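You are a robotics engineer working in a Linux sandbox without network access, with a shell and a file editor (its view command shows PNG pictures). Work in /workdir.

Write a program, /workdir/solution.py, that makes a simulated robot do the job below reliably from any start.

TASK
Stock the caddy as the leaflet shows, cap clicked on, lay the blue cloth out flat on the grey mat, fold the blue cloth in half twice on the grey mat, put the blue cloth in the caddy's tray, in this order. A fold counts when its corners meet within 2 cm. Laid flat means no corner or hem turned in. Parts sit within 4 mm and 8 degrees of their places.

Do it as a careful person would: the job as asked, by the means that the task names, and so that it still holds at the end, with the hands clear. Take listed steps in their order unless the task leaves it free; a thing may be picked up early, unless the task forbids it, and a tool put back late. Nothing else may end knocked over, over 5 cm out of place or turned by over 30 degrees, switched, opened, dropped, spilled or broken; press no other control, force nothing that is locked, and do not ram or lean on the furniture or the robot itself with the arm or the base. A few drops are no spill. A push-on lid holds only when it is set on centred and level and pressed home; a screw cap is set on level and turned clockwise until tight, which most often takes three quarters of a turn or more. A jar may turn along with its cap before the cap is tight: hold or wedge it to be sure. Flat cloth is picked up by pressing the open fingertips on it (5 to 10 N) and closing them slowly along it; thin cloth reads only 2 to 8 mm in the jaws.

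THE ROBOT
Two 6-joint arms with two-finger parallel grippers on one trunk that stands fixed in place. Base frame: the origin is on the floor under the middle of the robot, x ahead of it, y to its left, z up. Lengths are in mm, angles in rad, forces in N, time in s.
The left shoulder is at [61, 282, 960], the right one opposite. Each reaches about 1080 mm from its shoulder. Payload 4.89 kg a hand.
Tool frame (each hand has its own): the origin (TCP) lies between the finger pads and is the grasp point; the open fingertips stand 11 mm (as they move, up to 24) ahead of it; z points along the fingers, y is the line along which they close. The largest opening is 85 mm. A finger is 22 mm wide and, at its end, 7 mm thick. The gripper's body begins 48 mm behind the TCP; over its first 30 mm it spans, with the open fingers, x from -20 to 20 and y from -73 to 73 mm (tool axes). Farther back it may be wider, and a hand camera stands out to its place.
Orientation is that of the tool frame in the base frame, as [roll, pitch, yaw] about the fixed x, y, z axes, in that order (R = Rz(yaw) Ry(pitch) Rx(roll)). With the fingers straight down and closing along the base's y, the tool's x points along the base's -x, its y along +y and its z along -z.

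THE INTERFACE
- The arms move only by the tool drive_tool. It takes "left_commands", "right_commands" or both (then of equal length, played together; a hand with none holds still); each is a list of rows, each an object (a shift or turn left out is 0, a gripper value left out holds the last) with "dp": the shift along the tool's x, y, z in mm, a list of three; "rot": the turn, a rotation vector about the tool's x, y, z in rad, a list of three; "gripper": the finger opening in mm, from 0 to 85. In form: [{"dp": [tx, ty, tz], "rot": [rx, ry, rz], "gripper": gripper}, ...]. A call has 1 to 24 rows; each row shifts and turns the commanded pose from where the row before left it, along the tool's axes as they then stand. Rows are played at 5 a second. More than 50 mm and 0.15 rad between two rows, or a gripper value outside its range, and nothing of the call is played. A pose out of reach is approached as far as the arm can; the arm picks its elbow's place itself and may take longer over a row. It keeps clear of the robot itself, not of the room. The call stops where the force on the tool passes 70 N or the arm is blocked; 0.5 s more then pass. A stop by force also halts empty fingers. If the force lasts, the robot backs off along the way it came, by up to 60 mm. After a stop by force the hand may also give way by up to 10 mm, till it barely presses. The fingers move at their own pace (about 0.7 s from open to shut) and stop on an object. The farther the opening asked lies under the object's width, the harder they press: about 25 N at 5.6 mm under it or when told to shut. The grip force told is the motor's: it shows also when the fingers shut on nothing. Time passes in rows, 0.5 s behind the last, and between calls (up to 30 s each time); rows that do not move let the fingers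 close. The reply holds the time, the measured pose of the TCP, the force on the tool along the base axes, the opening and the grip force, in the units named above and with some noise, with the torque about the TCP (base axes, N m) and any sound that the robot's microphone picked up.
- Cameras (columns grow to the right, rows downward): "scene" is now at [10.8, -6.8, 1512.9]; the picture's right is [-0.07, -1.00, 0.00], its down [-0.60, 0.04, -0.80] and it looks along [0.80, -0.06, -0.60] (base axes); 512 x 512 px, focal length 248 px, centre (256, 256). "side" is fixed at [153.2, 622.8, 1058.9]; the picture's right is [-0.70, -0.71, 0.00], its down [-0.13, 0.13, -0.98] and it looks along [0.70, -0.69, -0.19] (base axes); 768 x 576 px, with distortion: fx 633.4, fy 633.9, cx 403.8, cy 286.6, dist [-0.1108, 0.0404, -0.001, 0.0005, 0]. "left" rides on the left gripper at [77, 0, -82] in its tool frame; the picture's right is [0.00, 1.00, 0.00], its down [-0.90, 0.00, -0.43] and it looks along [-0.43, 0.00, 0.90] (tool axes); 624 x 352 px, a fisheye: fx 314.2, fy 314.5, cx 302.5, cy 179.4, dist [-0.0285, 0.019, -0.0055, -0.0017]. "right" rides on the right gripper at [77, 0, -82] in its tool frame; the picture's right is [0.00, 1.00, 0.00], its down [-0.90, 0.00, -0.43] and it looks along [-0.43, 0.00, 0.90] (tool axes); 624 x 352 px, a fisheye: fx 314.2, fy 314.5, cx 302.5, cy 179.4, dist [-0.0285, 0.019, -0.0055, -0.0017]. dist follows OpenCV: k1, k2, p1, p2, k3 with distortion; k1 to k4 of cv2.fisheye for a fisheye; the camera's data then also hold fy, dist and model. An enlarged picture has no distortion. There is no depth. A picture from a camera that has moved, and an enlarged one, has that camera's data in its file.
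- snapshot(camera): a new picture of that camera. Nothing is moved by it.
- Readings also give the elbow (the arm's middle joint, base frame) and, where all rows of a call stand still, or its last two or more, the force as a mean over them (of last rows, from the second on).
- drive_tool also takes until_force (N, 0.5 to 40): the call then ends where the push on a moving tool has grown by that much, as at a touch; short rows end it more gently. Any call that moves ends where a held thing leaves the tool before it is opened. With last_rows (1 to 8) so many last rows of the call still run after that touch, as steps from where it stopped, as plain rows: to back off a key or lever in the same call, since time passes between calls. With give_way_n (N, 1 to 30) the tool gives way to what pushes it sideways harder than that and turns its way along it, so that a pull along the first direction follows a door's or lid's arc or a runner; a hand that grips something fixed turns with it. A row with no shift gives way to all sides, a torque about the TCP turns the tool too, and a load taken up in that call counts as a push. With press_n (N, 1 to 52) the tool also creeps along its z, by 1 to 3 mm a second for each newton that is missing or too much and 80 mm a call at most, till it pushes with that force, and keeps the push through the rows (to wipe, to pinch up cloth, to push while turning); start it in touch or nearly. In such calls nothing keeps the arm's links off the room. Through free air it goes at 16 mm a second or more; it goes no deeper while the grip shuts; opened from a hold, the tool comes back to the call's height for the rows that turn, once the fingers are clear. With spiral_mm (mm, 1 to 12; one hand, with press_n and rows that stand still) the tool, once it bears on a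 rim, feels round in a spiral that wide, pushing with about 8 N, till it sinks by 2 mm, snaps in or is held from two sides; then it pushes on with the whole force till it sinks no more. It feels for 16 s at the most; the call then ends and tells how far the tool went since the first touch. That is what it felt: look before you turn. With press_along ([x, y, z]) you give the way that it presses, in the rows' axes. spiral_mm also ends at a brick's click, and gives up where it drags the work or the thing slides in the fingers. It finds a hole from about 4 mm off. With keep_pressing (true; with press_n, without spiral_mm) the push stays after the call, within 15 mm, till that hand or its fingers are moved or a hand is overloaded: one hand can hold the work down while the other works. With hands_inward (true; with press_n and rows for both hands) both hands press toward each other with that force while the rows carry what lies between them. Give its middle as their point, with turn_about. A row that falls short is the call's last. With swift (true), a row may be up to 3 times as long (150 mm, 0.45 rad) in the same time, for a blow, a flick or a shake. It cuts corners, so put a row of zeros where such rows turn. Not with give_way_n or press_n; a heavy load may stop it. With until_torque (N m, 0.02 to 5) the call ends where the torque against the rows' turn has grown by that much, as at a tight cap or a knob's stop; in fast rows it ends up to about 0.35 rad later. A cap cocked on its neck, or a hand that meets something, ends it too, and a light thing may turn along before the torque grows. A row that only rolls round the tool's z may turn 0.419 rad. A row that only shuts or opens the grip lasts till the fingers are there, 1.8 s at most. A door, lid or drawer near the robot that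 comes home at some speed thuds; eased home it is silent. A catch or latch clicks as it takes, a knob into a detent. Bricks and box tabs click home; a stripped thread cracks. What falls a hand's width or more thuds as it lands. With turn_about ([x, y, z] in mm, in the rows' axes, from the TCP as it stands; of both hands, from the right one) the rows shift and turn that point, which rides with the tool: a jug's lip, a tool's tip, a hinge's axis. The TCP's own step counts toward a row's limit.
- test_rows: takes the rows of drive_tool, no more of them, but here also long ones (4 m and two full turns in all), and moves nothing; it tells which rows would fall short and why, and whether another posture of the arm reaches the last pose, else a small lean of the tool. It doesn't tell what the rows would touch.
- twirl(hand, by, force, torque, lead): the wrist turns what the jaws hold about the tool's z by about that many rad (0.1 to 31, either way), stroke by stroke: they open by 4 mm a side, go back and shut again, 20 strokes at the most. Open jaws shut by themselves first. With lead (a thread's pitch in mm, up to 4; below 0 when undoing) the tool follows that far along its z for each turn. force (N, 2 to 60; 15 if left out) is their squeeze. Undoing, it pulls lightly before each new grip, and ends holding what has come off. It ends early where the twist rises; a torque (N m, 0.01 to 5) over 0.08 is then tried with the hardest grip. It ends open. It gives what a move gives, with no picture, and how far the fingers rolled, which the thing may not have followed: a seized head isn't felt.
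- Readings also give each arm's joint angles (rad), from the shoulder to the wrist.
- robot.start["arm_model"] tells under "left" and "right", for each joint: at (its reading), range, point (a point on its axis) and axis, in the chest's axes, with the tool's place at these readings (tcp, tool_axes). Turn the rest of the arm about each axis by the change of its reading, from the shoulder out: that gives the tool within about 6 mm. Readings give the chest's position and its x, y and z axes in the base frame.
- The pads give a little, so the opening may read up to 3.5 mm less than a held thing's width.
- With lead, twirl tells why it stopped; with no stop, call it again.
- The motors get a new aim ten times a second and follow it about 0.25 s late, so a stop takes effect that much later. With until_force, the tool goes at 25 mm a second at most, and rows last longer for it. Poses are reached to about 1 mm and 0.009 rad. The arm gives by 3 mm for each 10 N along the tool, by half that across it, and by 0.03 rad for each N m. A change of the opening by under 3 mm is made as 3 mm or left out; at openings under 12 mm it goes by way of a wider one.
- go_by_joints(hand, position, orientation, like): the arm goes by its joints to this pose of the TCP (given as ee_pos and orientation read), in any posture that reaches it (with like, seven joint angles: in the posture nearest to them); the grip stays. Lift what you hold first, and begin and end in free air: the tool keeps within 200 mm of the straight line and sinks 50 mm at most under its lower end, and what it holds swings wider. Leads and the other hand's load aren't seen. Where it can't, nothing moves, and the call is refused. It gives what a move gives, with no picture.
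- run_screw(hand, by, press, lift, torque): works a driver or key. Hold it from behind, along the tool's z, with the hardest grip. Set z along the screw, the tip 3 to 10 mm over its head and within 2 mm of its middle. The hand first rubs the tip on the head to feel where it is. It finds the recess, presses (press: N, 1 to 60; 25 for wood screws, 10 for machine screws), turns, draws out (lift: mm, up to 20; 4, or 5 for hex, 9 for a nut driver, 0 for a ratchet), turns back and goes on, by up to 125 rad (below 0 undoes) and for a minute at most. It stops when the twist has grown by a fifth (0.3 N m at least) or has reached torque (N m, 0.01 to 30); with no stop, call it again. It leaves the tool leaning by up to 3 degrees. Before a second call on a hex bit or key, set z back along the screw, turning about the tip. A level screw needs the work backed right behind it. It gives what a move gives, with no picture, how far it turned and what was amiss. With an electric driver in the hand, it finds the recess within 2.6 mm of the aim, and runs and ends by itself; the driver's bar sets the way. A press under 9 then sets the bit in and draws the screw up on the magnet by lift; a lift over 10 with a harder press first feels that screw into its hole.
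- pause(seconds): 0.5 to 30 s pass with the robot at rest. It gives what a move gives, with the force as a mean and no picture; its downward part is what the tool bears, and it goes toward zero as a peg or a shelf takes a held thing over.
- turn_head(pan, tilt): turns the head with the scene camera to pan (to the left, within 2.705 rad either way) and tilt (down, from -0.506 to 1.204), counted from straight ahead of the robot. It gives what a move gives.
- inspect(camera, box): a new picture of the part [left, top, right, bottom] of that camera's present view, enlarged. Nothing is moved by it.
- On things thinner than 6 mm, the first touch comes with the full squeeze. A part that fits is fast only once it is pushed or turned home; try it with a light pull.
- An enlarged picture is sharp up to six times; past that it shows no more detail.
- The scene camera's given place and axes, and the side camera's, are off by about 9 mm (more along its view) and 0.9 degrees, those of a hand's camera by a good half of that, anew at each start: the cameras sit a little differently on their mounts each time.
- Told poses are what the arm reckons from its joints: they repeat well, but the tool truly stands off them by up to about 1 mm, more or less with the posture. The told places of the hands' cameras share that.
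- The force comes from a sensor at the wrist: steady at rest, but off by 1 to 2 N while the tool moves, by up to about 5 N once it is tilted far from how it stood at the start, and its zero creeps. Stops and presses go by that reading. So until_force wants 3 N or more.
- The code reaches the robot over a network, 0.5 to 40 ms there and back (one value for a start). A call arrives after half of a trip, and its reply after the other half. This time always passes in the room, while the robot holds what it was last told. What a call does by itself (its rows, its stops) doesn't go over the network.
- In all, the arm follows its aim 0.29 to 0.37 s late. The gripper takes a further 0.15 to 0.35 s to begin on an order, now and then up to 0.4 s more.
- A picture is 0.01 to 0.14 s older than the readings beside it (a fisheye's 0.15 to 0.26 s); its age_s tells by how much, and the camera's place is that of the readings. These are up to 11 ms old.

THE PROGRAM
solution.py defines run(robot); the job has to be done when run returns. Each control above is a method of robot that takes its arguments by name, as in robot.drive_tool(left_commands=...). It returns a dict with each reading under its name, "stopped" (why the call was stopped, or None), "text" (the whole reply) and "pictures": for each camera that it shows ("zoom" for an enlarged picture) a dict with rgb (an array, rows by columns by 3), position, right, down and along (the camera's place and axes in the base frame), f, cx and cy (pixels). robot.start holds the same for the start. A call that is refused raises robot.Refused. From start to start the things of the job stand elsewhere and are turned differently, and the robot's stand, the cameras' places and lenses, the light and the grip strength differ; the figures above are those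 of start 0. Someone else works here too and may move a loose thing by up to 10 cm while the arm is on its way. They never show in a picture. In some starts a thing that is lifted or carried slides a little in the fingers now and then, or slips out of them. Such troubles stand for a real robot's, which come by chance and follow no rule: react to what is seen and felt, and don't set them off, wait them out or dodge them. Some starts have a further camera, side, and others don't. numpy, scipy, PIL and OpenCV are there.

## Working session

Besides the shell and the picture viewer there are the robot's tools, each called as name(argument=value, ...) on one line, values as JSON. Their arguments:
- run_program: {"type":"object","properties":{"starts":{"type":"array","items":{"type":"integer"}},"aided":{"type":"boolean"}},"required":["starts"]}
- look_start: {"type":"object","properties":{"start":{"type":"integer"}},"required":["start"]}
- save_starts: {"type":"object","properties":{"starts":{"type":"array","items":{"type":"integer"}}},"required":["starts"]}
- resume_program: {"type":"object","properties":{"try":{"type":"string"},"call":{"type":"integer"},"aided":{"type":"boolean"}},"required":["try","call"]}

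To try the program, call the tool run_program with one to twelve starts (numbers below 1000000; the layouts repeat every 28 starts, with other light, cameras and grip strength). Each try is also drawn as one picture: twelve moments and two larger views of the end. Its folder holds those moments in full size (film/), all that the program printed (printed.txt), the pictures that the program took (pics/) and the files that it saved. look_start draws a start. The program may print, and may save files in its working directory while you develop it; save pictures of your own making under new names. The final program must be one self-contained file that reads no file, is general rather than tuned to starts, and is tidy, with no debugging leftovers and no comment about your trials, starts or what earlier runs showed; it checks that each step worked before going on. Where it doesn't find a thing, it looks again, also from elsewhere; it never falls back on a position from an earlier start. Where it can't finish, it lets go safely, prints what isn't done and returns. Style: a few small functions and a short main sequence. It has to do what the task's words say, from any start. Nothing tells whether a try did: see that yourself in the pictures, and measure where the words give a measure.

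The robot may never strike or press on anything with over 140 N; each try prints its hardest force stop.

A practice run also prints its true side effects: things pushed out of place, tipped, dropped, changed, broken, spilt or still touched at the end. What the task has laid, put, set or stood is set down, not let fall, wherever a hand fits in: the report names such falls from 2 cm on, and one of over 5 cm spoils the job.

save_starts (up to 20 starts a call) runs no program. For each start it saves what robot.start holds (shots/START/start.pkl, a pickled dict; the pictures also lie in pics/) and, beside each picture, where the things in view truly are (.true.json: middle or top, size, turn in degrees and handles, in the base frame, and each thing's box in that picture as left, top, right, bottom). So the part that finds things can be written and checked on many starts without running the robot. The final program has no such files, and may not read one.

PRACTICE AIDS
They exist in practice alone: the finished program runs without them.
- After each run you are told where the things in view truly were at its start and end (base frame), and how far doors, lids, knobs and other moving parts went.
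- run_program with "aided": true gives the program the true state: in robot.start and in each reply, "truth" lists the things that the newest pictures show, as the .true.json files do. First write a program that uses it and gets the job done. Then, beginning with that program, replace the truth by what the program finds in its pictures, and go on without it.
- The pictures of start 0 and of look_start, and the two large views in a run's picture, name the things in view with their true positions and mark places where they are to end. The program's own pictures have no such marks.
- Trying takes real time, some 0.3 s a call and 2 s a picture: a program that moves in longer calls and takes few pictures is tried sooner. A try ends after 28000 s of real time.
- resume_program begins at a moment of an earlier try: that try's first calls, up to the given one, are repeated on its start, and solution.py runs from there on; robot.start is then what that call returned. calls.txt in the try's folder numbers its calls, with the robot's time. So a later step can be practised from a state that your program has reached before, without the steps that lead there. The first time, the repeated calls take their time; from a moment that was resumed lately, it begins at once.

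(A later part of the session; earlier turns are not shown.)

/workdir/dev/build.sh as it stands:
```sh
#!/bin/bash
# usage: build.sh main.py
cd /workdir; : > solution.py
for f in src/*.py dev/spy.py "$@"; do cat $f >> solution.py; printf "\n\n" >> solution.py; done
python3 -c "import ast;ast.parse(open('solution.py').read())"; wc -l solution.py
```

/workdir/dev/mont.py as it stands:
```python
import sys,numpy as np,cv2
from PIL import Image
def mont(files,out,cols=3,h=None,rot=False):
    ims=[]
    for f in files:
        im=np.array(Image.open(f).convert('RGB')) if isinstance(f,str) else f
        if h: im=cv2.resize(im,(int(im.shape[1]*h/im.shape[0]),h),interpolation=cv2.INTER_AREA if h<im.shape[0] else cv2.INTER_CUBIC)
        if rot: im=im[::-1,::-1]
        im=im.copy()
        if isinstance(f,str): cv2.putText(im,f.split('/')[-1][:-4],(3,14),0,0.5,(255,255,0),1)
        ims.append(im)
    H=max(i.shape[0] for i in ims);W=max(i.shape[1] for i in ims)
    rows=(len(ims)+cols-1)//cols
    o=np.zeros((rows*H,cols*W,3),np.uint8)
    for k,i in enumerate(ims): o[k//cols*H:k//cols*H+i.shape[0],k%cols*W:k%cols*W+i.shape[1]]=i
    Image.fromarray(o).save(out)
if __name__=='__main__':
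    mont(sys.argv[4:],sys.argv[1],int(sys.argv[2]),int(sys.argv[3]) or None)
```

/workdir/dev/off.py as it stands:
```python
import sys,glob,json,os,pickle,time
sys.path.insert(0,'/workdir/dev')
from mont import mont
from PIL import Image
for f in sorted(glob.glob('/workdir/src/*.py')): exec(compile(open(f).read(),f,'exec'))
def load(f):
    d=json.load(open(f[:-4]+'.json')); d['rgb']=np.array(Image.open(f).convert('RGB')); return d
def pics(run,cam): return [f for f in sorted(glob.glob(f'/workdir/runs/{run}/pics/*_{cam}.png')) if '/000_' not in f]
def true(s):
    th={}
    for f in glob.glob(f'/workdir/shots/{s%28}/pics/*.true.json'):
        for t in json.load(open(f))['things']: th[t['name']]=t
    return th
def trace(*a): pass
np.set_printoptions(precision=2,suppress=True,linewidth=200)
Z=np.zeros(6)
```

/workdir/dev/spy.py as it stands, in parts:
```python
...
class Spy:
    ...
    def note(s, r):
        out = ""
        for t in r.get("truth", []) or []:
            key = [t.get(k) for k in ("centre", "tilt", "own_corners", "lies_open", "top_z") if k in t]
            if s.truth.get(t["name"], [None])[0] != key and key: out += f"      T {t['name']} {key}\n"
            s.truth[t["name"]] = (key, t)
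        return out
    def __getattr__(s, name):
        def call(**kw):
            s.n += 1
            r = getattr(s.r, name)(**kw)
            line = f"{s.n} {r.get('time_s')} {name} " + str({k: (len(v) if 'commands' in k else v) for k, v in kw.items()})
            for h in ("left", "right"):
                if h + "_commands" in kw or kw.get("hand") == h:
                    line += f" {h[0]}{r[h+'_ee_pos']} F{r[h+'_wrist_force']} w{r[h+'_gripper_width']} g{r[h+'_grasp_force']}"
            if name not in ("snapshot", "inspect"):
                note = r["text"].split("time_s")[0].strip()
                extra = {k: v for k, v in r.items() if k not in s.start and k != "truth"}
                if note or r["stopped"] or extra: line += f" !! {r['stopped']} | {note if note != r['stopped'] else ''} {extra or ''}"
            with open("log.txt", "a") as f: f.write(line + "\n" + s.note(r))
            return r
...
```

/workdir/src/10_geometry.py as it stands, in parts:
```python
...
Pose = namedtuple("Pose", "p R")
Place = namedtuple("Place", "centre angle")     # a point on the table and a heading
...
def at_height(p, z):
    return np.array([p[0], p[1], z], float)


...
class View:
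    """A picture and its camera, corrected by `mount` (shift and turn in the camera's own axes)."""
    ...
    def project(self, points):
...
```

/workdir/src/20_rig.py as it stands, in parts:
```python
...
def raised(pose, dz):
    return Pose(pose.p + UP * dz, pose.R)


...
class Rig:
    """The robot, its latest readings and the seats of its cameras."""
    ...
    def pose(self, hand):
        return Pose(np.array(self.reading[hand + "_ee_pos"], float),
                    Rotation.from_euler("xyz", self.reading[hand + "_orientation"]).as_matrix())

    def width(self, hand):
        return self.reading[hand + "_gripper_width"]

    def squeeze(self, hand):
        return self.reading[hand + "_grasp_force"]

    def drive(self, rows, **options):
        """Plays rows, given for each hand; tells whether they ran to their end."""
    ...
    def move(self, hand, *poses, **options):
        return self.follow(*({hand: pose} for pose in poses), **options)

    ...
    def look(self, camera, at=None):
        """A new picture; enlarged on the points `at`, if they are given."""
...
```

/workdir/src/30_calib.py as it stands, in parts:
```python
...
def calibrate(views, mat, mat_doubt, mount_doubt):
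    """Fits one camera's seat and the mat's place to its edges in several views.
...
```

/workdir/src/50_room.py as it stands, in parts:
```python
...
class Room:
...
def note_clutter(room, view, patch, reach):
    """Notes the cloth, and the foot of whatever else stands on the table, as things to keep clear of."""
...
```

run_program(starts=[0,2,3,6,8,20], aided=true)

```text
start 0: the program ran to its end; ended at 437 s after 215 calls; force stops 0; side effects: none; picture: runs/011_start0/film.png
truly, at the start (base frame, mm): screen cleaner middle [870.0, 331.0, 786.0], turned -112.0 degrees; dust blower middle [939.0, 270.0, 796.0], turned -98.0 degrees; lens brush middle [836.0, 212.0, 787.0], turned -99.0 degrees; swab tube middle [947.0, 328.0, 781.0], turned -90.0 degrees; sprayer cap middle [975.0, 194.0, 753.0], turned -81.0 degrees; blue cloth middle [756.0, 256.0, 757.0], its own corners [[801.0, 354.0, 741.0], [755.0, 279.0, 741.0], [644.0, 172.0, 741.0], [820.0, 243.0, 741.0]], 21% lying open; grey mat top [825.0, -50.0, 740.0], turned -90.0 degrees; caddy's tray top [775.0, -372.0, 744.0], turned -90.0 degrees; screen care caddy middle [800.0, -372.0, 753.0], turned -90.0 degrees
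truly, at the end (base frame, mm): screen cleaner middle [910.0, -292.0, 790.0], turned -22.0 degrees; dust blower middle [747.0, -19.0, 796.0], turned -100.0 degrees; lens brush middle [836.0, 212.0, 787.0], turned -99.0 degrees; swab tube middle [947.0, 328.0, 781.0], turned -90.0 degrees; sprayer cap middle [910.0, -292.0, 829.0], turned 9.0 degrees; blue cloth middle [756.0, 256.0, 757.0], its own corners [[801.0, 354.0, 741.0], [755.0, 279.0, 741.0], [644.0, 172.0, 741.0], [820.0, 243.0, 741.0]], 21% lying open; grey mat top [825.0, -50.0, 740.0], turned -90.0 degrees; caddy's tray top [775.0, -373.0, 744.0], turned -90.0 degrees; screen care caddy middle [800.0, -373.0, 753.0], turned -90.0 degrees
trouble the dust blower is not in its place

start 2: the program ran to its end; ended at 273 s after 141 calls; force stops 0; side effects: none; picture: runs/011_start2/film.png
truly, at the start (base frame, mm): screen cleaner middle [837.0, 355.0, 786.0], turned -72.0 degrees; dust blower middle [867.0, 267.0, 796.0], turned -64.0 degrees; lens brush middle [825.0, 197.0, 787.0], turned -100.0 degrees; swab tube middle [951.0, 243.0, 781.0], turned -56.0 degrees; sprayer cap middle [921.0, 175.0, 753.0], turned -79.0 degrees; blue cloth middle [756.0, 256.0, 757.0], its own corners [[801.0, 354.0, 741.0], [755.0, 279.0, 741.0], [644.0, 172.0, 741.0], [820.0, 243.0, 741.0]], 21% lying open; grey mat top [825.0, -50.0, 740.0], turned -90.0 degrees; caddy's tray top [775.0, -372.0, 744.0], turned -90.0 degrees; screen care caddy middle [800.0, -372.0, 753.0], turned -90.0 degrees
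truly, at the end (base frame, mm): screen cleaner middle [909.0, -289.0, 790.0], turned 24.0 degrees; dust blower middle [908.0, -352.0, 800.0], turned 26.0 degrees; lens brush middle [825.0, 197.0, 787.0], turned -100.0 degrees; swab tube middle [951.0, 243.0, 781.0], turned -56.0 degrees; sprayer cap middle [909.0, -289.0, 829.0], turned 11.0 degrees; blue cloth middle [756.0, 256.0, 757.0], its own corners [[801.0, 354.0, 741.0], [755.0, 279.0, 741.0], [644.0, 172.0, 741.0], [820.0, 243.0, 741.0]], 21% lying open; grey mat top [825.0, -50.0, 740.0], turned -90.0 degrees; caddy's tray top [775.0, -372.0, 744.0], turned -90.0 degrees; screen care caddy middle [800.0, -372.0, 753.0], turned -90.0 degrees; leaflet middle [1147.0, -23.0, 873.0], turned -89.0 degrees
trouble no way to take the lens brush

start 3: the program ran to its end; ended at 555 s after 236 calls; force stops 0; side effects: none; picture: runs/011_start3/film.png
truly, at the start (base frame, mm): screen cleaner middle [1017.0, 274.0, 786.0], turned -91.0 degrees; dust blower middle [879.0, 230.0, 796.0], turned -98.0 degrees; lens brush middle [944.0, 190.0, 787.0], turned -130.0 degrees; swab tube middle [958.0, 297.0, 781.0], turned -54.0 degrees; sprayer cap middle [826.0, 161.0, 753.0], turned -88.0 degrees; blue cloth middle [756.0, 256.0, 757.0], its own corners [[801.0, 354.0, 741.0], [755.0, 279.0, 741.0], [644.0, 172.0, 741.0], [820.0, 243.0, 741.0]], 21% lying open; grey mat top [825.0, -50.0, 740.0], turned -90.0 degrees; caddy's tray top [775.0, -372.0, 744.0], turned -90.0 degrees; screen care caddy middle [800.0, -372.0, 753.0], turned -90.0 degrees
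truly, at the end (base frame, mm): screen cleaner middle [909.0, -292.0, 790.0], turned -10.0 degrees; dust blower middle [909.0, -354.0, 800.0], turned -13.0 degrees; lens brush middle [680.0, -24.0, 748.0], turned -89.0 degrees; swab tube middle [958.0, 297.0, 781.0], turned -54.0 degrees; sprayer cap middle [909.0, -292.0, 829.0], turned 16.0 degrees; blue cloth middle [756.0, 256.0, 757.0], its own corners [[801.0, 354.0, 741.0], [755.0, 279.0, 741.0], [644.0, 172.0, 741.0], [820.0, 243.0, 741.0]], 21% lying open; grey mat top [825.0, -50.0, 740.0], turned -90.0 degrees; caddy's tray top [775.0, -373.0, 744.0], turned -90.0 degrees; screen care caddy middle [800.0, -373.0, 753.0], turned -90.0 degrees
trouble the lens brush is not in its place

start 6: the program ran to its end; ended at 440 s after 219 calls; force stops 0; side effects: none; picture: runs/011_start6/film.png
truly, at the start (base frame, mm): screen cleaner middle [945.0, 303.0, 786.0], turned -123.0 degrees; dust blower middle [941.0, 228.0, 796.0], turned -82.0 degrees; lens brush middle [830.0, 167.0, 787.0], turned -58.0 degrees; swab tube middle [824.0, 351.0, 781.0], turned -59.0 degrees; sprayer cap middle [848.0, 224.0, 753.0], turned -79.0 degrees; blue cloth middle [756.0, 256.0, 757.0], its own corners [[801.0, 354.0, 741.0], [755.0, 279.0, 741.0], [644.0, 172.0, 741.0], [820.0, 243.0, 741.0]], 21% lying open; grey mat top [825.0, -50.0, 740.0], turned -90.0 degrees; caddy's tray top [775.0, -372.0, 744.0], turned -90.0 degrees; screen care caddy middle [800.0, -372.0, 753.0], turned -90.0 degrees
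truly, at the end (base frame, mm): screen cleaner middle [909.0, -289.0, 790.0], turned -33.0 degrees; dust blower middle [942.0, 229.0, 796.0], turned -81.0 degrees; lens brush middle [830.0, 167.0, 787.0], turned -58.0 degrees; swab tube middle [824.0, 351.0, 781.0], turned -59.0 degrees; sprayer cap middle [909.0, -289.0, 829.0], turned 13.0 degrees; blue cloth middle [756.0, 256.0, 757.0], its own corners [[801.0, 354.0, 741.0], [755.0, 279.0, 741.0], [644.0, 172.0, 741.0], [820.0, 243.0, 741.0]], 21% lying open; grey mat top [825.0, -50.0, 740.0], turned -90.0 degrees; caddy's tray top [775.0, -372.0, 744.0], turned -90.0 degrees; screen care caddy middle [800.0, -372.0, 753.0], turned -90.0 degrees
trouble the dust blower is not in its place

start 8: the program ran to its end; ended at 204 s after 109 calls; force stops 0; side effects: none; picture: runs/011_start8/film.png
truly, at the start (base frame, mm): screen cleaner middle [841.0, 284.0, 786.0], turned -52.0 degrees; dust blower middle [947.0, 229.0, 796.0], turned -85.0 degrees; lens brush middle [868.0, 213.0, 787.0], turned -62.0 degrees; swab tube middle [917.0, 282.0, 781.0], turned -92.0 degrees; sprayer cap middle [823.0, 184.0, 753.0], turned -79.0 degrees; blue cloth middle [756.0, 256.0, 757.0], its own corners [[801.0, 354.0, 741.0], [755.0, 279.0, 741.0], [644.0, 172.0, 741.0], [820.0, 243.0, 741.0]], 21% lying open; grey mat top [825.0, -50.0, 740.0], turned -90.0 degrees; caddy's tray top [775.0, -372.0, 744.0], turned -90.0 degrees; screen care caddy middle [800.0, -372.0, 753.0], turned -90.0 degrees
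truly, at the end (base frame, mm): screen cleaner middle [908.0, -290.0, 790.0], turned 38.0 degrees; dust blower middle [947.0, 229.0, 796.0], turned -85.0 degrees; lens brush middle [868.0, 213.0, 787.0], turned -62.0 degrees; swab tube middle [917.0, 282.0, 781.0], turned -92.0 degrees; sprayer cap middle [908.0, -290.0, 829.0], turned 12.0 degrees; blue cloth middle [756.0, 256.0, 757.0], its own corners [[801.0, 354.0, 741.0], [755.0, 279.0, 741.0], [644.0, 172.0, 741.0], [820.0, 243.0, 741.0]], 21% lying open; grey mat top [825.0, -50.0, 740.0], turned -90.0 degrees; caddy's tray top [775.0, -372.0, 744.0], turned -90.0 degrees; screen care caddy middle [800.0, -372.0, 753.0], turned -90.0 degrees; leaflet middle [1127.0, 37.0, 873.0], turned -102.0 degrees
trouble no way to take the dust blower

start 20: the program ran to its end; ended at 136 s after 77 calls; force stops 0; side effects: none; picture: runs/011_start20/film.png
truly, at the start (base frame, mm): screen cleaner middle [811.0, 163.0, 786.0], turned -76.0 degrees; dust blower middle [876.0, 276.0, 796.0], turned -93.0 degrees; lens brush middle [917.0, 212.0, 787.0], turned -68.0 degrees; swab tube middle [969.0, 244.0, 781.0], turned -89.0 degrees; sprayer cap middle [874.0, 203.0, 753.0], turned -75.0 degrees; blue cloth middle [756.0, 256.0, 757.0], its own corners [[801.0, 354.0, 741.0], [755.0, 279.0, 741.0], [644.0, 172.0, 741.0], [820.0, 243.0, 741.0]], 21% lying open; grey mat top [825.0, -50.0, 740.0], turned -90.0 degrees; caddy's tray top [775.0, -372.0, 744.0], turned -90.0 degrees
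truly, at the end (base frame, mm): screen cleaner middle [908.0, -291.0, 790.0], turned 14.0 degrees; dust blower middle [876.0, 276.0, 796.0], turned -93.0 degrees; lens brush middle [917.0, 212.0, 787.0], turned -68.0 degrees; swab tube middle [969.0, 244.0, 781.0], turned -89.0 degrees; sprayer cap middle [874.0, 203.0, 753.0], turned -75.0 degrees; blue cloth middle [756.0, 256.0, 757.0], its own corners [[801.0, 354.0, 741.0], [755.0, 279.0, 741.0], [644.0, 172.0, 741.0], [820.0, 243.0, 741.0]], 21% lying open; grey mat top [825.0, -50.0, 740.0], turned -90.0 degrees; caddy's tray top [775.0, -372.0, 744.0], turned -90.0 degrees; screen care caddy middle [800.0, -372.0, 753.0], turned -90.0 degrees; leaflet middle [1148.0, -165.0, 873.0], turned -105.0 degrees
trouble no way to take the sprayer cap
```

```bash
cd /workdir; grep -E "^##|!!" runs/011_start0/log.txt | cut -c1-230 | head -70
```

```text
1 2.4 drive_tool {'left_commands': 4} l[600.3, 479.8, 1100.3] F[-0.5, 0.4, -0.5] w85.0 g0.0 !! None |  {"left joints allow a turn about the tool's z of": [2.618, -3.316]}
2 4.4 drive_tool {'right_commands': 7} r[599.8, -480.7, 1099.5] F[0.0, 0.1, 0.1] w85.0 g0.0 !! None |  {"right joints allow a turn about the tool's z of": [3.316, -2.618]}
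6 9.6 drive_tool {'right_commands': 15} r[752.9, -109.5, 812.9] F[-0.1, 0.1, 0.2] w0.0 g20.2 !! None |  {"right joints allow a turn about the tool's z of": [2.793, -3.142]}
7 12.6 drive_tool {'right_commands': 20, 'until_force': 4} r[753.2, -109.7, 763.8] F[0.0, 0.0, 1.3] w0.0 g20.3 !! stopped in row 12 (right hand): the force on the tool changed by as much as was asked; the commanded pose now lies o
8 13.4 drive_tool {'right_commands': 1} r[752.9, -109.8, 767.8] F[-0.2, -0.2, -0.1] w0.0 g20.4 !! None |  {"right joints allow a turn about the tool's z of": [2.793, -3.142]}
9 15.4 drive_tool {'right_commands': 8, 'until_force': 4} r[752.9, -109.8, 763.6] F[0.0, 0.2, 1.1] w0.0 g20.7 !! stopped in row 7 (right hand): the force on the tool changed by as much as was asked; the commanded pose now lies on 
10 16.2 drive_tool {'right_commands': 1} r[753.1, -109.9, 767.9] F[-0.1, 0.5, -0.4] w0.0 g20.5 !! None |  {"right joints allow a turn about the tool's z of": [2.793, -3.142]}
11 18.3 drive_tool {'right_commands': 7} r[743.0, -50.8, 1029.4] F[-0.5, 0.1, 0.3] w84.6 g0.1 !! None |  {"right joints allow a turn about the tool's z of": [2.618, -3.316]}
12 19.3 drive_tool {'right_commands': 2} r[743.9, -50.9, 1030.1] F[0.3, 0.4, 0.0] w84.6 g0.1 !! None |  {"right joints allow a turn about the tool's z of": [2.618, -3.316]}
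14 22.6 drive_tool {'right_commands': 13} r[683.7, 69.4, 906.0] F[-0.4, -0.1, 0.1] w84.6 g0.0 !! None |  {"right joints allow a turn about the tool's z of": [0.873, -5.061]}
15 23.7 drive_tool {'right_commands': 2} r[685.2, 68.7, 904.6] F[-0.3, 0.3, 0.2] w84.6 g0.0 !! None |  {"right joints allow a turn about the tool's z of": [0.873, -5.061]}
17 29.1 drive_tool {'right_commands': 24} r[682.2, -199.4, 906.2] F[-0.2, 0.4, 0.0] w84.6 g0.0 !! None |  {"right joints allow a turn about the tool's z of": [4.363, -1.745]}
18 30.0 drive_tool {'right_commands': 1} r[681.7, -211.3, 905.1] F[0.1, -0.2, 0.4] w84.6 g0.0 !! None |  {"right joints allow a turn about the tool's z of": [4.363, -1.571]}
19 31.0 drive_tool {'right_commands': 2} r[683.1, -210.2, 905.7] F[-0.4, -0.2, 0.3] w84.6 g0.0 !! None |  {"right joints allow a turn about the tool's z of": [4.363, -1.571]}
21 33.4 drive_tool {'right_commands': 8} r[862.8, -201.6, 904.4] F[-0.2, -0.1, -0.3] w84.6 g0.1 !! None |  {"right joints allow a turn about the tool's z of": [5.411, -0.524]}
22 34.4 drive_tool {'right_commands': 2} r[863.0, -201.7, 905.4] F[-0.6, 0.1, 0.2] w84.6 g0.0 !! None |  {"right joints allow a turn about the tool's z of": [5.411, -0.524]}
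24 39.3 drive_tool {'right_commands': 21} r[873.5, -191.6, 905.2] F[-0.1, 0.2, -0.1] w84.6 g0.0 !! None |  {"right joints allow a turn about the tool's z of": [2.793, -3.142]}
25 40.4 drive_tool {'right_commands': 2} r[872.4, -191.9, 904.5] F[-0.3, 0.1, 0.0] w84.6 g0.2 !! None |  {"right joints allow a turn about the tool's z of": [2.793, -3.142]}
27 43.9 drive_tool {'right_commands': 10} r[599.4, -478.4, 1100.1] F[-0.2, 0.4, -0.1] w84.6 g0.1 !! None |  {"right joints allow a turn about the tool's z of": [3.316, -2.618]}
## calib right [ 1.54  0.56 -5.54 -0.01 -0.   -0.  ] ([825.52 -50.9  739.91], -0.002) 361
28 47.7 drive_tool {'left_commands': 12} l[743.7, -51.1, 1029.5] F[0.7, 0.5, -0.6] w85.0 g0.0 !! None |  {"left joints allow a turn about the tool's z of": [3.491, -2.618]}
29 49.6 drive_tool {'left_commands': 2} l[743.7, -50.2, 1030.4] F[0.1, 0.6, -0.5] w85.0 g0.0 !! None |  {"left joints allow a turn about the tool's z of": [3.491, -2.618]}
31 52.8 drive_tool {'left_commands': 13} l[682.8, -171.3, 904.9] F[0.5, 0.2, -0.7] w85.0 g0.1 !! None |  {"left joints allow a turn about the tool's z of": [5.236, -0.873]}
32 53.9 drive_tool {'left_commands': 2} l[684.0, -170.1, 905.1] F[0.7, 0.2, -0.7] w85.0 g0.0 !! None |  {"left joints allow a turn about the tool's z of": [5.236, -0.873]}
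34 59.4 drive_tool {'left_commands': 24} l[685.4, 97.6, 905.0] F[0.1, 0.0, -0.9] w85.0 g0.0 !! None |  {"left joints allow a turn about the tool's z of": [1.745, -4.189]}
35 60.2 drive_tool {'left_commands': 1} l[684.3, 108.9, 905.1] F[-0.2, 0.6, -1.0] w85.0 g0.1 !! None |  {"left joints allow a turn about the tool's z of": [1.745, -4.363]}
36 61.3 drive_tool {'left_commands': 2} l[685.6, 109.0, 905.1] F[0.1, 0.2, -1.0] w85.0 g0.0 !! None |  {"left joints allow a turn about the tool's z of": [1.745, -4.363]}
38 63.5 drive_tool {'left_commands': 8} l[863.9, 98.4, 905.5] F[0.0, 0.3, 0.0] w85.0 g0.0 !! None |  {"left joints allow a turn about the tool's z of": [0.698, -5.411]}
39 64.6 drive_tool {'left_commands': 2} l[865.0, 98.5, 904.0] F[-0.4, 0.5, 0.2] w85.0 g0.1 !! None |  {"left joints allow a turn about the tool's z of": [0.698, -5.411]}
41 69.2 drive_tool {'left_commands': 20} l[874.1, 88.7, 904.8] F[0.3, 0.0, -0.2] w85.0 g0.0 !! None |  {"left joints allow a turn about the tool's z of": [3.142, -2.793]}
42 70.3 drive_tool {'left_commands': 2} l[874.1, 88.7, 904.6] F[0.2, 0.0, -0.6] w85.0 g0.0 !! None |  {"left joints allow a turn about the tool's z of": [3.142, -2.793]}
44 74.2 drive_tool {'left_commands': 12} l[600.8, 477.4, 1102.4] F[-0.8, 0.0, -0.8] w85.0 g0.1 !! None |  {"left joints allow a turn about the tool's z of": [2.618, -3.316]}
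## calib left [ 1.7  -2.88 -8.13  0.   -0.    0.  ] ([825.32 -50.39 739.91], -0.002) 359
## caddy ([ 774.68 -373.13  739.93], -0.002) 0.557
## spot dust blower ([939.42 269.61 739.93], [0. 0. 1.]) 0.794
## spot screen cleaner ([872.92 331.11 739.93], [0. 0. 1.]) 0.809
## spot swab tube ([948.92 327.36 739.93], [0. 0. 1.]) 0.773
## spot lens brush ([836.42 212.36 739.93], [0. 0. 1.]) 0.919
## spot sprayer cap ([975.42 191.61 739.93], [0. 0. 1.]) 0.704
47 84.3 drive_tool {'left_commands': 10} l[871.7, 332.1, 890.6] F[-0.6, 0.5, -0.4] w47.2 g0.0 !! None |  {"left joints allow a turn about the tool's z of": [2.967, -2.967]}
48 85.5 drive_tool {'left_commands': 2} l[873.2, 331.0, 889.9] F[0.0, 0.9, -0.1] w47.2 g0.1 !! None |  {"left joints allow a turn about the tool's z of": [2.967, -2.967]}
## spot dust blower ([938.17 270.36 739.93], [0. 0. 1.]) 0.342
## spot swab tube ([946.92 327.36 739.93], [0. 0. 1.]) 0.547
## spot screen cleaner ([870.17 330.86 739.93], [0. 0. 1.]) 0.668
## grasp left screen cleaner [870.17 330.86 794.93] 0.000 [-0.  0. -1.]
50 87.3 drive_tool {'left_commands': 1} l[870.3, 330.9, 888.8] F[0.2, 0.6, -0.1] w47.2 g0.1 !! None |  {"left joints allow a turn about the tool's z of": [2.967, -2.967]}
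51 88.3 drive_tool {'left_commands': 2} l[869.5, 330.6, 840.5] F[0.4, -0.1, -0.2] w47.2 g0.1 !! None |  {"left joints allow a turn about the tool's z of": [2.967, -2.967]}
52 89.4 drive_tool {'left_commands': 2} l[870.7, 330.9, 839.3] F[0.0, 0.7, -0.2] w47.2 g0.0 !! None |  {"left joints allow a turn about the tool's z of": [2.967, -2.967]}
53 91.8 drive_tool {'left_commands': 9, 'until_force': 7} l[869.9, 330.7, 794.9] F[-0.1, -0.2, 0.1] w47.2 g0.0 !! None |  {"left joints allow a turn about the tool's z of": [2.967, -2.967]}
54 94.0 drive_tool {'left_commands': 2} l[869.9, 330.8, 795.1] F[-0.1, 0.3, 0.1] w30.0 g24.6 !! None |  {'left_mean force': [-0.22, 0.14, 0.03], 'right_mean force': [-0.2, 0.39, -0.02], "left joints allow a turn about the tool's z
55 98.9 drive_tool {'left_commands': 21} l[745.2, -20.8, 921.6] F[0.2, 0.6, -1.2] w30.0 g24.1 !! None |  {"left joints allow a turn about the tool's z of": [3.316, -2.618]}
56 100.9 drive_tool {'left_commands': 7} l[745.9, -20.2, 820.7] F[-0.7, 0.0, -0.9] w30.0 g24.0 !! None |  {"left joints allow a turn about the tool's z of": [3.316, -2.618]}
57 102.0 drive_tool {'left_commands': 2} l[744.8, -19.9, 820.3] F[-0.1, 0.8, -0.2] w30.0 g24.1 !! None |  {"left joints allow a turn about the tool's z of": [3.316, -2.618]}
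58 104.7 drive_tool {'left_commands': 13, 'until_force': 4} l[745.2, -20.3, 795.4] F[0.1, 0.1, 0.3] w30.0 g24.8 !! stopped in row 11 (left hand): the force on the tool changed by as much as was asked; the commanded pose now lies o
## stand 0.300
59 106.1 drive_tool {'left_commands': 2} l[745.2, -20.3, 795.4] F[0.4, 0.7, 0.3] w47.6 g0.1 !! None |  {'left_mean force': [0.27, 0.73, 0.4], 'right_mean force': [-0.16, 0.03, -0.04], "left joints allow a turn about the tool's z o
60 107.9 drive_tool {'left_commands': 6} l[745.1, -20.1, 889.5] F[-0.2, 0.2, -0.7] w47.6 g0.1 !! None |  {"left joints allow a turn about the tool's z of": [3.316, -2.618]}
61 111.4 drive_tool {'left_commands': 14} l[598.0, 480.6, 1098.8] F[-0.4, 0.0, 0.0] w47.6 g0.1 !! None |  {"left joints allow a turn about the tool's z of": [2.618, -3.316]}
62 115.7 drive_tool {'right_commands': 14} r[745.7, -22.0, 890.8] F[-0.4, -0.1, 0.1] w48.0 g0.1 !! None |  {"right joints allow a turn about the tool's z of": [2.618, -3.316]}
63 117.6 drive_tool {'right_commands': 2} r[744.7, -20.3, 889.6] F[-0.3, -0.1, 0.3] w48.0 g0.1 !! None |  {"right joints allow a turn about the tool's z of": [2.618, -3.316]}
## spot screen cleaner ([745.47 -20.77 739.93], [0. 0. 1.]) 0.648
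## grasp right screen cleaner [745.47 -20.77 794.93] 0.000 [-0.  0. -1.]
65 118.5 drive_tool {'right_commands': 1} r[745.8, -20.3, 889.7] F[-0.3, 0.3, -0.1] w48.0 g0.1 !! None |  {"right joints allow a turn about the tool's z of": [2.618, -3.316]}
66 119.5 drive_tool {'right_commands': 2} r[744.9, -21.2, 839.8] F[-0.3, 0.2, 0.2] w48.0 g0.1 !! None |  {"right joints allow a turn about the tool's z of": [2.618, -3.316]}
67 120.6 drive_tool {'right_commands': 2} r[745.9, -20.2, 839.6] F[-0.7, 0.3, 0.4] w48.0 g0.0 !! None |  {"right joints allow a turn about the tool's z of": [2.618, -3.316]}
68 123.0 drive_tool {'right_commands': 9, 'until_force': 7} r[745.8, -21.0, 794.9] F[-0.5, -0.1, 0.5] w48.0 g0.0 !! None |  {"right joints allow a turn about the tool's z of": [2.618, -3.316]}
69 125.3 drive_tool {'right_commands': 2} r[745.8, -21.1, 795.1] F[-0.4, -0.3, 0.7] w30.0 g24.2 !! None |  {'left_mean force': [0.34, -0.16, -0.15], 'right_mean force': [-0.36, -0.29, 0.66], "right joints allow a turn about the to
70 129.5 drive_tool {'right_commands': 18} r[907.5, -291.2, 899.5] F[-0.3, 0.0, -0.4] w30.0 g24.2 !! None |  {"right joints allow a turn about the tool's z of": [4.538, -1.396]}
71 130.6 drive_tool {'right_commands': 2} r[907.5, -291.2, 899.1] F[-0.2, 0.1, -0.2] w30.0 g24.9 !! None |  {'left_mean force': [-0.26, 0.22, -0.53], 'right_mean force': [-0.21, 0.16, -0.32], "right joints allow a turn about the t
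## rims ([ 775.94 -372.86  739.93], -0.004) 0.669
```

```bash
cd /workdir; for s in 0 2 3 6 8 20; do grep -E "^## (calib|seat|rims)" runs/011_start$s/log.txt | cut -c1-150; echo; done
```

```text
## calib right [ 1.54  0.56 -5.54 -0.01 -0.   -0.  ] ([825.52 -50.9  739.91], -0.002) 361
## calib left [ 1.7  -2.88 -8.13  0.   -0.    0.  ] ([825.32 -50.39 739.91], -0.002) 359
## rims ([ 775.94 -372.86  739.93], -0.004) 0.669
## seat screen cleaner -0.000 [ 909.27 -291.06  799.1 ]
## rims ([ 776.26 -373.34  739.93], -0.006) 0.629
## seat sprayer cap -0.299 [ 909.75 -292.41  842.6 ]

## calib right [-4.95  2.45  4.21 -0.   -0.   -0.  ] ([824.86 -50.01 740.25], 0.000) 532
## calib left [1.04 1.87 0.97 0.01 0.   0.  ] ([825.27 -50.75 740.24], -0.002) 446
## rims ([ 775.3  -372.66  740.24], 0.004) 0.663
## seat screen cleaner 0.100 [ 907.97 -289.78  798.8 ]
## rims ([ 775.13 -371.08  740.24], -0.006) 0.614
## seat sprayer cap -0.201 [ 908.62 -290.23  842.6 ]
## rims ([ 774.95 -370.57  740.24], -0.008) 0.603
## seat dust blower -0.001 [ 908.08 -355.78  800.3 ]

## calib right [-0.15 -0.94 11.42 -0.01 -0.    0.  ] ([825.   -50.74 739.99], -0.001) 483
## calib left [-0.9   1.55  5.07 -0.01 -0.   -0.  ] ([823.83 -51.02 739.96], -0.001) 464
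## rims ([ 775.68 -372.35  739.95], -0.004) 0.607
## seat screen cleaner 21.106 [ 909.01 -290.73  798.79]
## rims ([ 775.97 -374.72  739.95], 0.010) 0.608
## seat sprayer cap -0.100 [ 908.14 -291.89  842.6 ]
## rims ([ 775.8  -373.38  739.95], 0.000) 0.608
## seat dust blower -0.600 [ 908.8  -357.84  799.9 ]

## calib right [ 2.84 -0.74  2.42 -0.   -0.01 -0.01] ([825.46 -49.39 740.28], 0.001) 352
## calib left [ 0.36 -4.62 -6.18 -0.    0.01 -0.  ] ([825.17 -49.6  740.26], 0.000) 350
## rims ([ 775.83 -371.21  740.27], -0.004) 0.674
## seat screen cleaner -0.098 [ 909.16 -289.3   799.2 ]
## rims ([ 776.12 -372.82  740.27], 0.010) 0.647
## seat sprayer cap -3.997 [ 908.3  -290.01  843.2 ]

## calib right [ 4.5   1.18 -9.76 -0.   -0.01  0.  ] ([824.07 -49.8  740.09], -0.000) 417
## calib left [ 1.39 -4.39 -5.8   0.01 -0.    0.01] ([825.85 -50.32 740.11], -0.001) 400
## rims ([ 774.94 -373.09  740.12], 0.004) 0.660
## seat screen cleaner 0.000 [ 907.61 -290.67  799.4 ]
## rims ([ 774.75 -372.32  740.12], 0.002) 0.691
## seat sprayer cap -0.100 [ 907.59 -290.52  842.2 ]

## calib right [ 2.05 -1.29 -8.1   0.01  0.    0.  ] ([823.53 -50.44 739.19], -0.000) 509
## calib left [-0.1  -5.66 -4.75  0.01  0.   -0.  ] ([824.32 -51.24 739.21], -0.002) 486
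## rims ([ 774.66 -373.37  739.22], 0.004) 0.689
## seat screen cleaner 0.105 [ 907.33 -291.4   797.49]
```

```bash
cd /workdir; python3 - <<'E'
s=open('dev/spy.py').read()
s=s.replace('''if k not in s.start and k != "truth"}''','''if k not in s.start and k != "truth" and "joints allow" not in k and "mean force" not in k}''')
s=s.replace('''line += f" !! {r['stopped']} | {note if note != r['stopped'] else ''} {extra or ''}"''','''line += f" !! {(r['stopped'] or '')[:110]} | {note.replace(r['stopped'] or '@', '')} {extra or ''}"''')
s=s.replace('''str({k: (len(v) if 'commands' in k else v) for k, v in kw.items()})''','''" ".join(f"{k.replace('_commands', '')}={len(v) if 'commands' in k else v}" for k, v in kw.items())''').replace('{name} "','{name[:5]} "')
open('dev/spy.py','w').write(s)
E
c() { sed -E "s/ !! None \|  \{(.(left|right)_mean force.: \[[^]]*\], )*.(left|right) joints allow[^}]*\}$//; s/drive_tool //; s/_commands//g; s/'//g"; }
grep -h "stopped in" runs/011_start0/log.txt | head -1 | cut -c100-500; grep -B3 "seat sprayer" runs/011_start0/log.txt | c | cut -c1-700; echo; grep -A40 "seat sprayer" runs/011_start0/log.txt | grep -E "^##|  T" | cut -c1-150; grep "spot dust" runs/011_start0/log.txt | tail -12; echo; grep -E "^## (spot dust|grasp .* dust)" runs/011_start6/log.txt | head; echo; grep -E "brush" runs/011_start3/log.txt | cut -c1-150 | head -30
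```

```text
 w0.0 g20.3 !! stopped in row 12 (right hand): the force on the tool changed by as much as was asked; the commanded pose now lies on the row's line, as far along as the tool got |  {"right joints allow a turn about the tool's z of": [2.793, -3.142], 'stopped in row 12 (right hand)': "the force on the tool changed by as much as was asked; the commanded pose now lies on the row's line, as far along a
      T sprayer cap [[910.0, -293.0, 866.0], 1]
107 199.8 {right: 17, until_force: 30} r[909.7, -291.7, 842.3] F[-2.5, 1.7, 20.9] w24.6 g24.6
      T sprayer cap [[910.0, -292.0, 829.0], 0]
## seat sprayer cap -0.299 [ 909.75 -292.41  842.6 ]

## seat sprayer cap -0.299 [ 909.75 -292.41  842.6 ]
## spot swab tube ([946.67 328.11 739.93], [0. 0. 1.]) 0.564
## spot dust blower ([938.17 270.36 739.93], [0. 0. 1.]) 0.720
## grasp left dust blower [936.08 266.74 794.75] 1.047 [-0.52  0.   -0.85]
      T dust blower [[939.0, 271.0, 796.0], 0]
## spot dust blower ([939.92 269.86 739.93], [0. 0. 1.]) 0.811
## spot swab tube ([948.67 327.36 739.93], [0. 0. 1.]) 0.771
## spot lens brush ([836.67 212.61 739.93], [0. 0. 1.]) 0.916
## spot swab tube ([946.92 327.61 739.93], [0. 0. 1.]) 0.551
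## spot dust blower ([938.42 270.11 739.93], [0. 0. 1.]) 0.723
## grasp left dust blower [936.33 266.49 794.75] 1.047 [-0.52  0.   -0.85]
      T dust blower [[745.0, -17.0, 909.0], 0]
      T dust blower [[746.0, -20.0, 821.0], 0]
      T dust blower [[747.0, -20.0, 797.0], 1]
## spot dust blower ([746.97 -20.02 739.93], [0. 0. 1.]) 0.710
## spot dust blower ([746.67 -19.89 739.93], [0. 0. 1.]) 0.766
## spot dust blower ([747.67 -19.89 739.93], [0. 0. 1.]) 0.714
## spot dust blower ([746.92 -19.89 739.93], [0. 0. 1.]) 0.764
## spot dust blower ([747.17 -19.89 739.93], [0. 0. 1.]) 0.705
## spot dust blower ([746.42 -19.89 739.93], [0. 0. 1.]) 0.767
## spot dust blower ([747.17 -19.89 739.93], [0. 0. 1.]) 0.707
## spot dust blower ([747.17 -19.64 739.93], [0. 0. 1.]) 0.772
## spot dust blower ([747.67 -19.89 739.93], [0. 0. 1.]) 0.704
## spot dust blower ([747.67 -19.64 739.93], [0. 0. 1.]) 0.788
## spot dust blower ([747.92 -19.89 739.93], [0. 0. 1.]) 0.710
## spot dust blower ([747.67 -19.64 739.93], [0. 0. 1.]) 0.796

## spot dust blower ([939.56 229.01 740.27], [0. 0. 1.]) 0.814
## spot dust blower ([941.56 228.26 740.27], [0. 0. 1.]) 0.546
## spot dust blower ([941.56 228.76 740.27], [0. 0. 1.]) 0.278
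## spot dust blower ([1113.31  169.76  740.27], [0. 0. 1.]) 0.341
## spot dust blower ([939.31 228.51 740.27], [0. 0. 1.]) 0.818
## spot dust blower ([940.81 229.51 740.27], [0. 0. 1.]) 0.767
## grasp left dust blower [936.63 229.51 795.09] 0.000 [-0.52  0.   -0.85]
## spot dust blower ([939.56 229.26 740.27], [0. 0. 1.]) 0.819
## spot dust blower ([941.06 229.26 740.27], [0. 0. 1.]) 0.772
## grasp left dust blower [936.88 229.26 795.09] 0.000 [-0.52  0.   -0.85]

## spot lens brush ([940.09 189.56 746.95], [0.98 0.22 0.02]) 0.645
## spot lens brush ([946.66 191.37 739.95], [0. 0. 1.]) 0.755
## spot lens brush ([942.16 190.37 739.95], [0. 0. 1.]) 0.971
## spot lens brush ([946.41 191.62 739.95], [0. 0. 1.]) 0.741
## spot lens brush ([942.41 189.87 739.95], [0. 0. 1.]) 0.938
## spot lens brush ([946.66 190.87 739.95], [0. 0. 1.]) 0.765
## spot lens brush ([943.16 190.62 739.95], [0. 0. 1.]) 0.761
## grasp left lens brush [940.8  190.62 795.59] 0.000 [-0.3   0.   -0.96]
      T lens brush [[944.0, 191.0, 787.0], 0]
      T lens brush [[745.0, -20.0, 891.0], 0]
      T lens brush [[680.0, -24.0, 748.0], 89]
## spot lens brush ([731.45 -26.04 739.95], [0. 0. 1.]) 0.017
## spot lens brush ([725.62 -22.71 746.95], [-1.   -0.04  0.02]) 0.576
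## spot lens brush ([675.41 -23.88 746.95], [1.   0.04 0.02]) 0.327
## spot lens brush ([725.87 -22.46 746.95], [-1.   -0.04  0.02]) 0.569
## spot lens brush ([675.66 -23.88 746.95], [1.   0.04 0.02]) 0.338
## spot lens brush ([725.62 -22.46 746.95], [-1.   -0.04  0.02]) 0.565
## spot lens brush ([675.41 -23.63 746.95], [1.   0.04 0.02]) 0.350
## spot lens brush ([725.87 -22.46 746.95], [-1.   -0.04  0.02]) 0.563
## spot lens brush ([675.41 -23.63 746.95], [1.   0.04 0.02]) 0.339
## spot lens brush ([725.37 -22.46 746.95], [-1.   -0.04  0.02]) 0.554
## spot lens brush ([675.41 -23.88 746.95], [1.   0.04 0.02]) 0.352
## spot lens brush ([725.87 -22.71 746.95], [-1.   -0.04  0.02]) 0.566
## spot lens brush ([675.66 -23.63 746.95], [1.   0.04 0.02]) 0.341
## spot lens brush ([725.62 -22.46 746.95], [-1.   -0.04  0.02]) 0.567
```

```bash
cd /workdir; c() { sed -E "s/ !! None \|  \{(.(left|right)_mean force.: \[[^]]*\], )*.(left|right) joints allow[^}]*\}$//; s/drive_tool //; s/_commands//g; s/'//g"; }
grep -A7 "grasp left dust" runs/011_start0/log.txt | c | cut -c1-200 | head -16; echo;  grep -A14 "grasp left lens" runs/011_start3/log.txt | c | cut -c1-330; grep -il click runs/011*/log.txt; grep -i -h click runs/011_start6/log.txt | cut -c1-600; grep -B3 "seat sprayer" runs/011_start6/log.txt | c | cut -c1-200;  grep -B3 "seat screen" runs/011_start3/log.txt | c | cut -c1-200
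```

```text
## grasp left dust blower [936.08 266.74 794.75] 1.047 [-0.52  0.   -0.85]
114 212.3 {left: 1} l[935.9, 267.3, 890.2] F[2.4, -1.9, 0.3] w65.5 g0.0
115 213.6 {left: 3} l[936.2, 266.4, 840.0] F[3.0, -1.7, -0.2] w65.5 g0.0
116 214.6 {left: 2} l[936.1, 266.4, 840.0] F[2.7, -1.7, -0.4] w65.5 g0.0
117 217.2 {left: 10, until_force: 7} l[936.6, 267.6, 794.0] F[2.1, -1.4, 0.4] w65.5 g0.1
118 219.5 {left: 2} l[936.8, 267.2, 795.0] F[3.2, -1.9, 2.7] w42.9 g7.0
119 220.9 {left: 2} l[936.8, 268.2, 793.9] F[2.1, -1.5, 0.4] w65.9 g0.1
      T dust blower [[939.0, 271.0, 796.0], 0]
--
## grasp left dust blower [936.33 266.49 794.75] 1.047 [-0.52  0.   -0.85]
126 234.2 {left: 1} l[936.5, 266.2, 890.4] F[1.9, -1.6, 0.1] w65.5 g0.1
127 235.5 {left: 3} l[935.4, 267.1, 839.7] F[2.2, -2.3, 0.1] w65.5 g0.1
128 236.5 {left: 2} l[936.4, 266.0, 839.8] F[1.9, -2.0, 0.1] w65.5 g0.0
129 239.2 {left: 10, until_force: 7} l[936.6, 267.2, 795.0] F[1.9, -1.9, 0.2] w65.5 g0.2
130 241.6 {left: 2} l[936.8, 266.9, 795.7] F[1.5, -1.7, 3.6] w42.9 g10.1
131 246.1 {left: 19} l[742.7, -21.3, 909.1] F[1.9, -2.2, -0.4] w42.5 g8.5

## grasp left lens brush [940.8  190.62 795.59] 0.000 [-0.3   0.   -0.96]
183 384.1 {left: 1} l[941.5, 191.2, 890.2] F[0.8, 0.4, -0.6] w32.4 g0.0
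184 385.1 {left: 2} l[940.6, 190.1, 840.7] F[1.0, 0.3, 0.2] w32.4 g0.1
185 386.1 {left: 2} l[941.2, 190.2, 840.0] F[1.2, 0.3, -0.3] w32.4 g0.0
186 388.6 {left: 9, until_force: 7} l[940.9, 190.7, 796.2] F[0.9, 0.3, -0.2] w32.4 g0.0
187 390.2 {left: 2} l[941.0, 190.7, 796.3] F[0.8, 0.3, -0.1] w14.0 g20.0
      T lens brush [[944.0, 191.0, 787.0], 0]
188 394.3 {left: 17} l[742.5, -20.1, 900.7] F[1.0, 0.5, -0.8] w14.0 g19.4
      T lens brush [[745.0, -20.0, 891.0], 0]
189 396.0 {left: 6} l[742.2, -20.8, 824.7] F[0.8, 0.1, -0.3] w6.9 g0.1 !! stopped in row 6 (left hand): the held thing left the tool; the commanded pose is now the measured one |  {"left joints allow a turn about the tools z of": [3.491, -2.618], stopped in row 6 (left hand): the held thing left the tool; the commanded pose is n
      T lens brush [[680.0, -24.0, 748.0], 89]
190 397.0 {left: 2} l[742.4, -21.0, 821.6] F[0.8, -0.1, -0.3] w6.9 g0.1
191 400.3 {left: 13, until_force: 4} l[741.7, -21.4, 784.2] F[0.7, 0.1, -0.4] w6.9 g0.1
## stand -12.100
192 401.7 {left: 2} l[741.7, -21.4, 784.2] F[0.6, 0.0, -0.1] w31.5 g0.1
      T sprayer cap [[908.0, -290.0, 866.0], 0]
120 250.1 {right: 17, until_force: 30} r[909.2, -290.2, 839.2] F[-0.9, 0.4, 15.0] w23.9 g18.7
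      T sprayer cap [[909.0, -289.0, 829.0], 0]
## seat sprayer cap -3.997 [ 908.3  -290.01  843.2 ]
75 151.1 {right: 17, until_force: 6} r[909.1, -291.6, 819.9] F[0.6, 0.1, 1.1] w29.7 g30.6 !! stopped in row 8 (right hand): the force on the tool changed by as much as was asked; the commanded pose no
      T screen cleaner [[909.0, -292.0, 791.0], 1]
      T screen care caddy [[800.0, -373.0, 753.0], 0]
## seat screen cleaner 21.106 [ 909.01 -290.73  798.79]
```

```bash
cd /workdir; cat > /tmp/m2.py <<'E'
def run(robot):
    rig = Rig(Spy(robot)); h='right'
    def show(tag):
        r=rig.reading; T={t['name']:t.get('centre') for t in r.get('truth',[])}
        print(tag, r[h+'_ee_pos'], r[h+'_wrist_force'], rig.width(h), rig.squeeze(h), T.get('sprayer cap'), T.get('screen cleaner'), [ (k,v) for k,v in r.items() if 'sound' in k or 'heard' in k], r['stopped'])
    p=rig.pose(h)
    rig.move(h, Pose(at_height(p.p,854),p.R), step=8); show('a')
    for k in range(12):
        rig.drive({h:[{'dp':[0,0,2]},{},{}]}); show(k)
    print(rig.reading['text'][:200], '...', rig.reading['text'][-300:])
    rig.move(h, raised(rig.pose(h),25), step=5); show('up')
    rig.look('scene'); 
E
dev/build.sh /tmp/m2.py
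```

```text
984 solution.py
```

resume_program(try="011_start0", call=106, aided=true)

```text
start 0: the program ran to its end; ended at 214 s after 15 calls; force stops 0; side effects: cc cap is still touched; picture: runs/012_start0/film.png
truly, at the start (base frame, mm): screen cleaner middle [870.0, 331.0, 786.0], turned -112.0 degrees; dust blower middle [939.0, 270.0, 796.0], turned -98.0 degrees; lens brush middle [836.0, 212.0, 787.0], turned -99.0 degrees; swab tube middle [947.0, 328.0, 781.0], turned -90.0 degrees; sprayer cap middle [975.0, 194.0, 753.0], turned -81.0 degrees; blue cloth middle [756.0, 256.0, 757.0], its own corners [[801.0, 354.0, 741.0], [755.0, 279.0, 741.0], [644.0, 172.0, 741.0], [820.0, 243.0, 741.0]], 21% lying open; grey mat top [825.0, -50.0, 740.0], turned -90.0 degrees; caddy's tray top [775.0, -372.0, 744.0], turned -90.0 degrees; screen care caddy middle [800.0, -372.0, 753.0], turned -90.0 degrees
truly, at the end (base frame, mm): screen cleaner middle [909.0, -293.0, 803.0], turned -22.0 degrees; dust blower middle [939.0, 270.0, 796.0], turned -98.0 degrees; lens brush middle [836.0, 212.0, 787.0], turned -99.0 degrees; swab tube middle [947.0, 328.0, 781.0], turned -90.0 degrees; sprayer cap middle [909.0, -293.0, 841.0], turned 10.0 degrees; blue cloth middle [756.0, 256.0, 757.0], its own corners [[801.0, 354.0, 741.0], [755.0, 279.0, 741.0], [644.0, 172.0, 741.0], [820.0, 243.0, 741.0]], 21% lying open; grey mat top [825.0, -50.0, 740.0], turned -90.0 degrees; caddy's tray top [775.0, -373.0, 744.0], turned -90.0 degrees; screen care caddy middle [800.0, -373.0, 753.0], turned -90.0 degrees; leaflet middle [1110.0, -91.0, 873.0], turned -95.0 degrees
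a [909.7, -292.0, 854.0] [-0.4, 0.1, 0.8] 24.6 24.0 [910.0, -293.0, 841.0] [910.0, -292.0, 790.0] [] None
0 [909.5, -292.0, 852.0] [-0.4, -0.3, 0.7] 24.6 25.0 [910.0, -293.0, 839.0] [910.0, -292.0, 790.0] [] None
1 [909.7, -292.0, 849.8] [-0.6, -0.1, 0.5] 24.6 24.0 [910.0, -293.0, 836.0] [910.0, -292.0, 791.0] [] None
2 [909.6, -292.0, 848.0] [-0.5, -0.6, 0.3] 24.6 23.9 [910.0, -293.0, 835.0] [910.0, -292.0, 791.0] [] None
3 [909.7, -292.0, 845.8] [-0.4, 0.2, 0.6] 24.6 24.6 [910.0, -293.0, 833.0] [910.0, -292.0, 791.0] [] None
4 [909.7, -292.0, 844.2] [-0.6, 0.0, 0.6] 24.6 24.3 [910.0, -293.0, 831.0] [910.0, -292.0, 791.0] [] None
5 [909.8, -291.7, 843.9] [-0.7, 0.7, 3.9] 24.6 23.6 [910.0, -293.0, 830.0] [910.0, -292.0, 791.0] [] None
6 [910.1, -292.1, 843.8] [-1.4, 1.4, 7.3] 24.6 24.1 [910.0, -293.0, 830.0] [910.0, -292.0, 791.0] [] None
7 [909.9, -291.8, 843.4] [-0.5, 0.9, 8.8] 24.6 24.2 [910.0, -293.0, 830.0] [910.0, -292.0, 790.0] [] None
8 [909.8, -291.6, 842.5] [-2.4, 2.1, 12.7] 24.6 24.4 [910.0, -292.0, 829.0] [910.0, -292.0, 790.0] [('heard', 'snap')] None
9 [909.6, -291.6, 842.4] [-1.5, 1.6, 14.0] 24.6 24.4 [910.0, -292.0, 829.0] [910.0, -292.0, 790.0] [] None
10 [909.6, -291.6, 842.4] [-2.0, 1.6, 17.1] 24.6 24.4 [910.0, -292.0, 829.0] [910.0, -292.0, 790.0] [] None
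11 [909.7, -291.6, 842.3] [-2.3, 1.6, 20.7] 24.6 24.6 [910.0, -292.0, 829.0] [910.0, -292.0, 790.0] [] None
time_s: 212.0
left_ee_pos: [601.0, 481.6, 1097.8]
left_orientation: [-3.135, 0.0, 3.138]
left_wrist_force: [-0.1, 0.8, -1.1]
left_mean force: [-0.18, 0.57, -0.97]
left_torque: [-0.12, 0.0, 0.01]
left_ ... es: [-0.007, 1.044, 0.0, 0.759, 1.806, 1.569, -1.573]
right_elbow: [427.2, -416.1, 1174.0]
right joints allow a turn about the tool's z of: [4.538, -1.396]
chest position: [-0.5, 0.2, 960.0]
chest axes: [[1.0, 0.0, 0.0007], [0.0, 1.0, -0.0002], [-0.0007, 0.0002, 1.0]]
head pan, tilt: [-0.052, 0.719]
up [909.4, -292.5, 854.8] [0.0, 0.4, -0.7] 24.6 24.1 [909.0, -293.0, 841.0] [909.0, -293.0, 803.0] [] None
```

```bash
cd /workdir; cat > /tmp/c8.py <<'E'
exec(open('/workdir/dev/off.py').read())
ims=[]
for s in (0,2,3,6,8,20):
    fs=pics(f'011_start{s}','zoom')
    ms,_,n2=calibrate([View(load(fs[0]),Z)],Place(np.array([825,-50,740.]),0.),[.3,.3,.3,0.001],(9,0.016))
    v=View(load(fs[2]),ms)
    room=Room(Place(np.array([825,-50,740.]),0.)); room.caddy=Place(np.array([775,-372,740.]),0.)
    note_clutter(room,v,np.array([865,350,740.]),270)
    im=v.rgb.astype(np.uint8).copy()
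    for b in room.walls[::9]: cv2.circle(im,v.project(at_height(b,740)).astype(int),2,(0,255,0),-1)
    for b in room.heap: cv2.circle(im,v.project(b[:3]).astype(int),1,(255,0,255),-1)
    ims.append(im); print(v.rgb.shape,v.data['f'])
mont(ims,'view/a.png',3)
E
python3 /tmp/c8.py
```

```text
(512, 512, 3) 840.3
(512, 512, 3) 826.2
(512, 512, 3) 839.6
(512, 512, 3) 867.4
(512, 512, 3) 835.8
(512, 512, 3) 795.8
```

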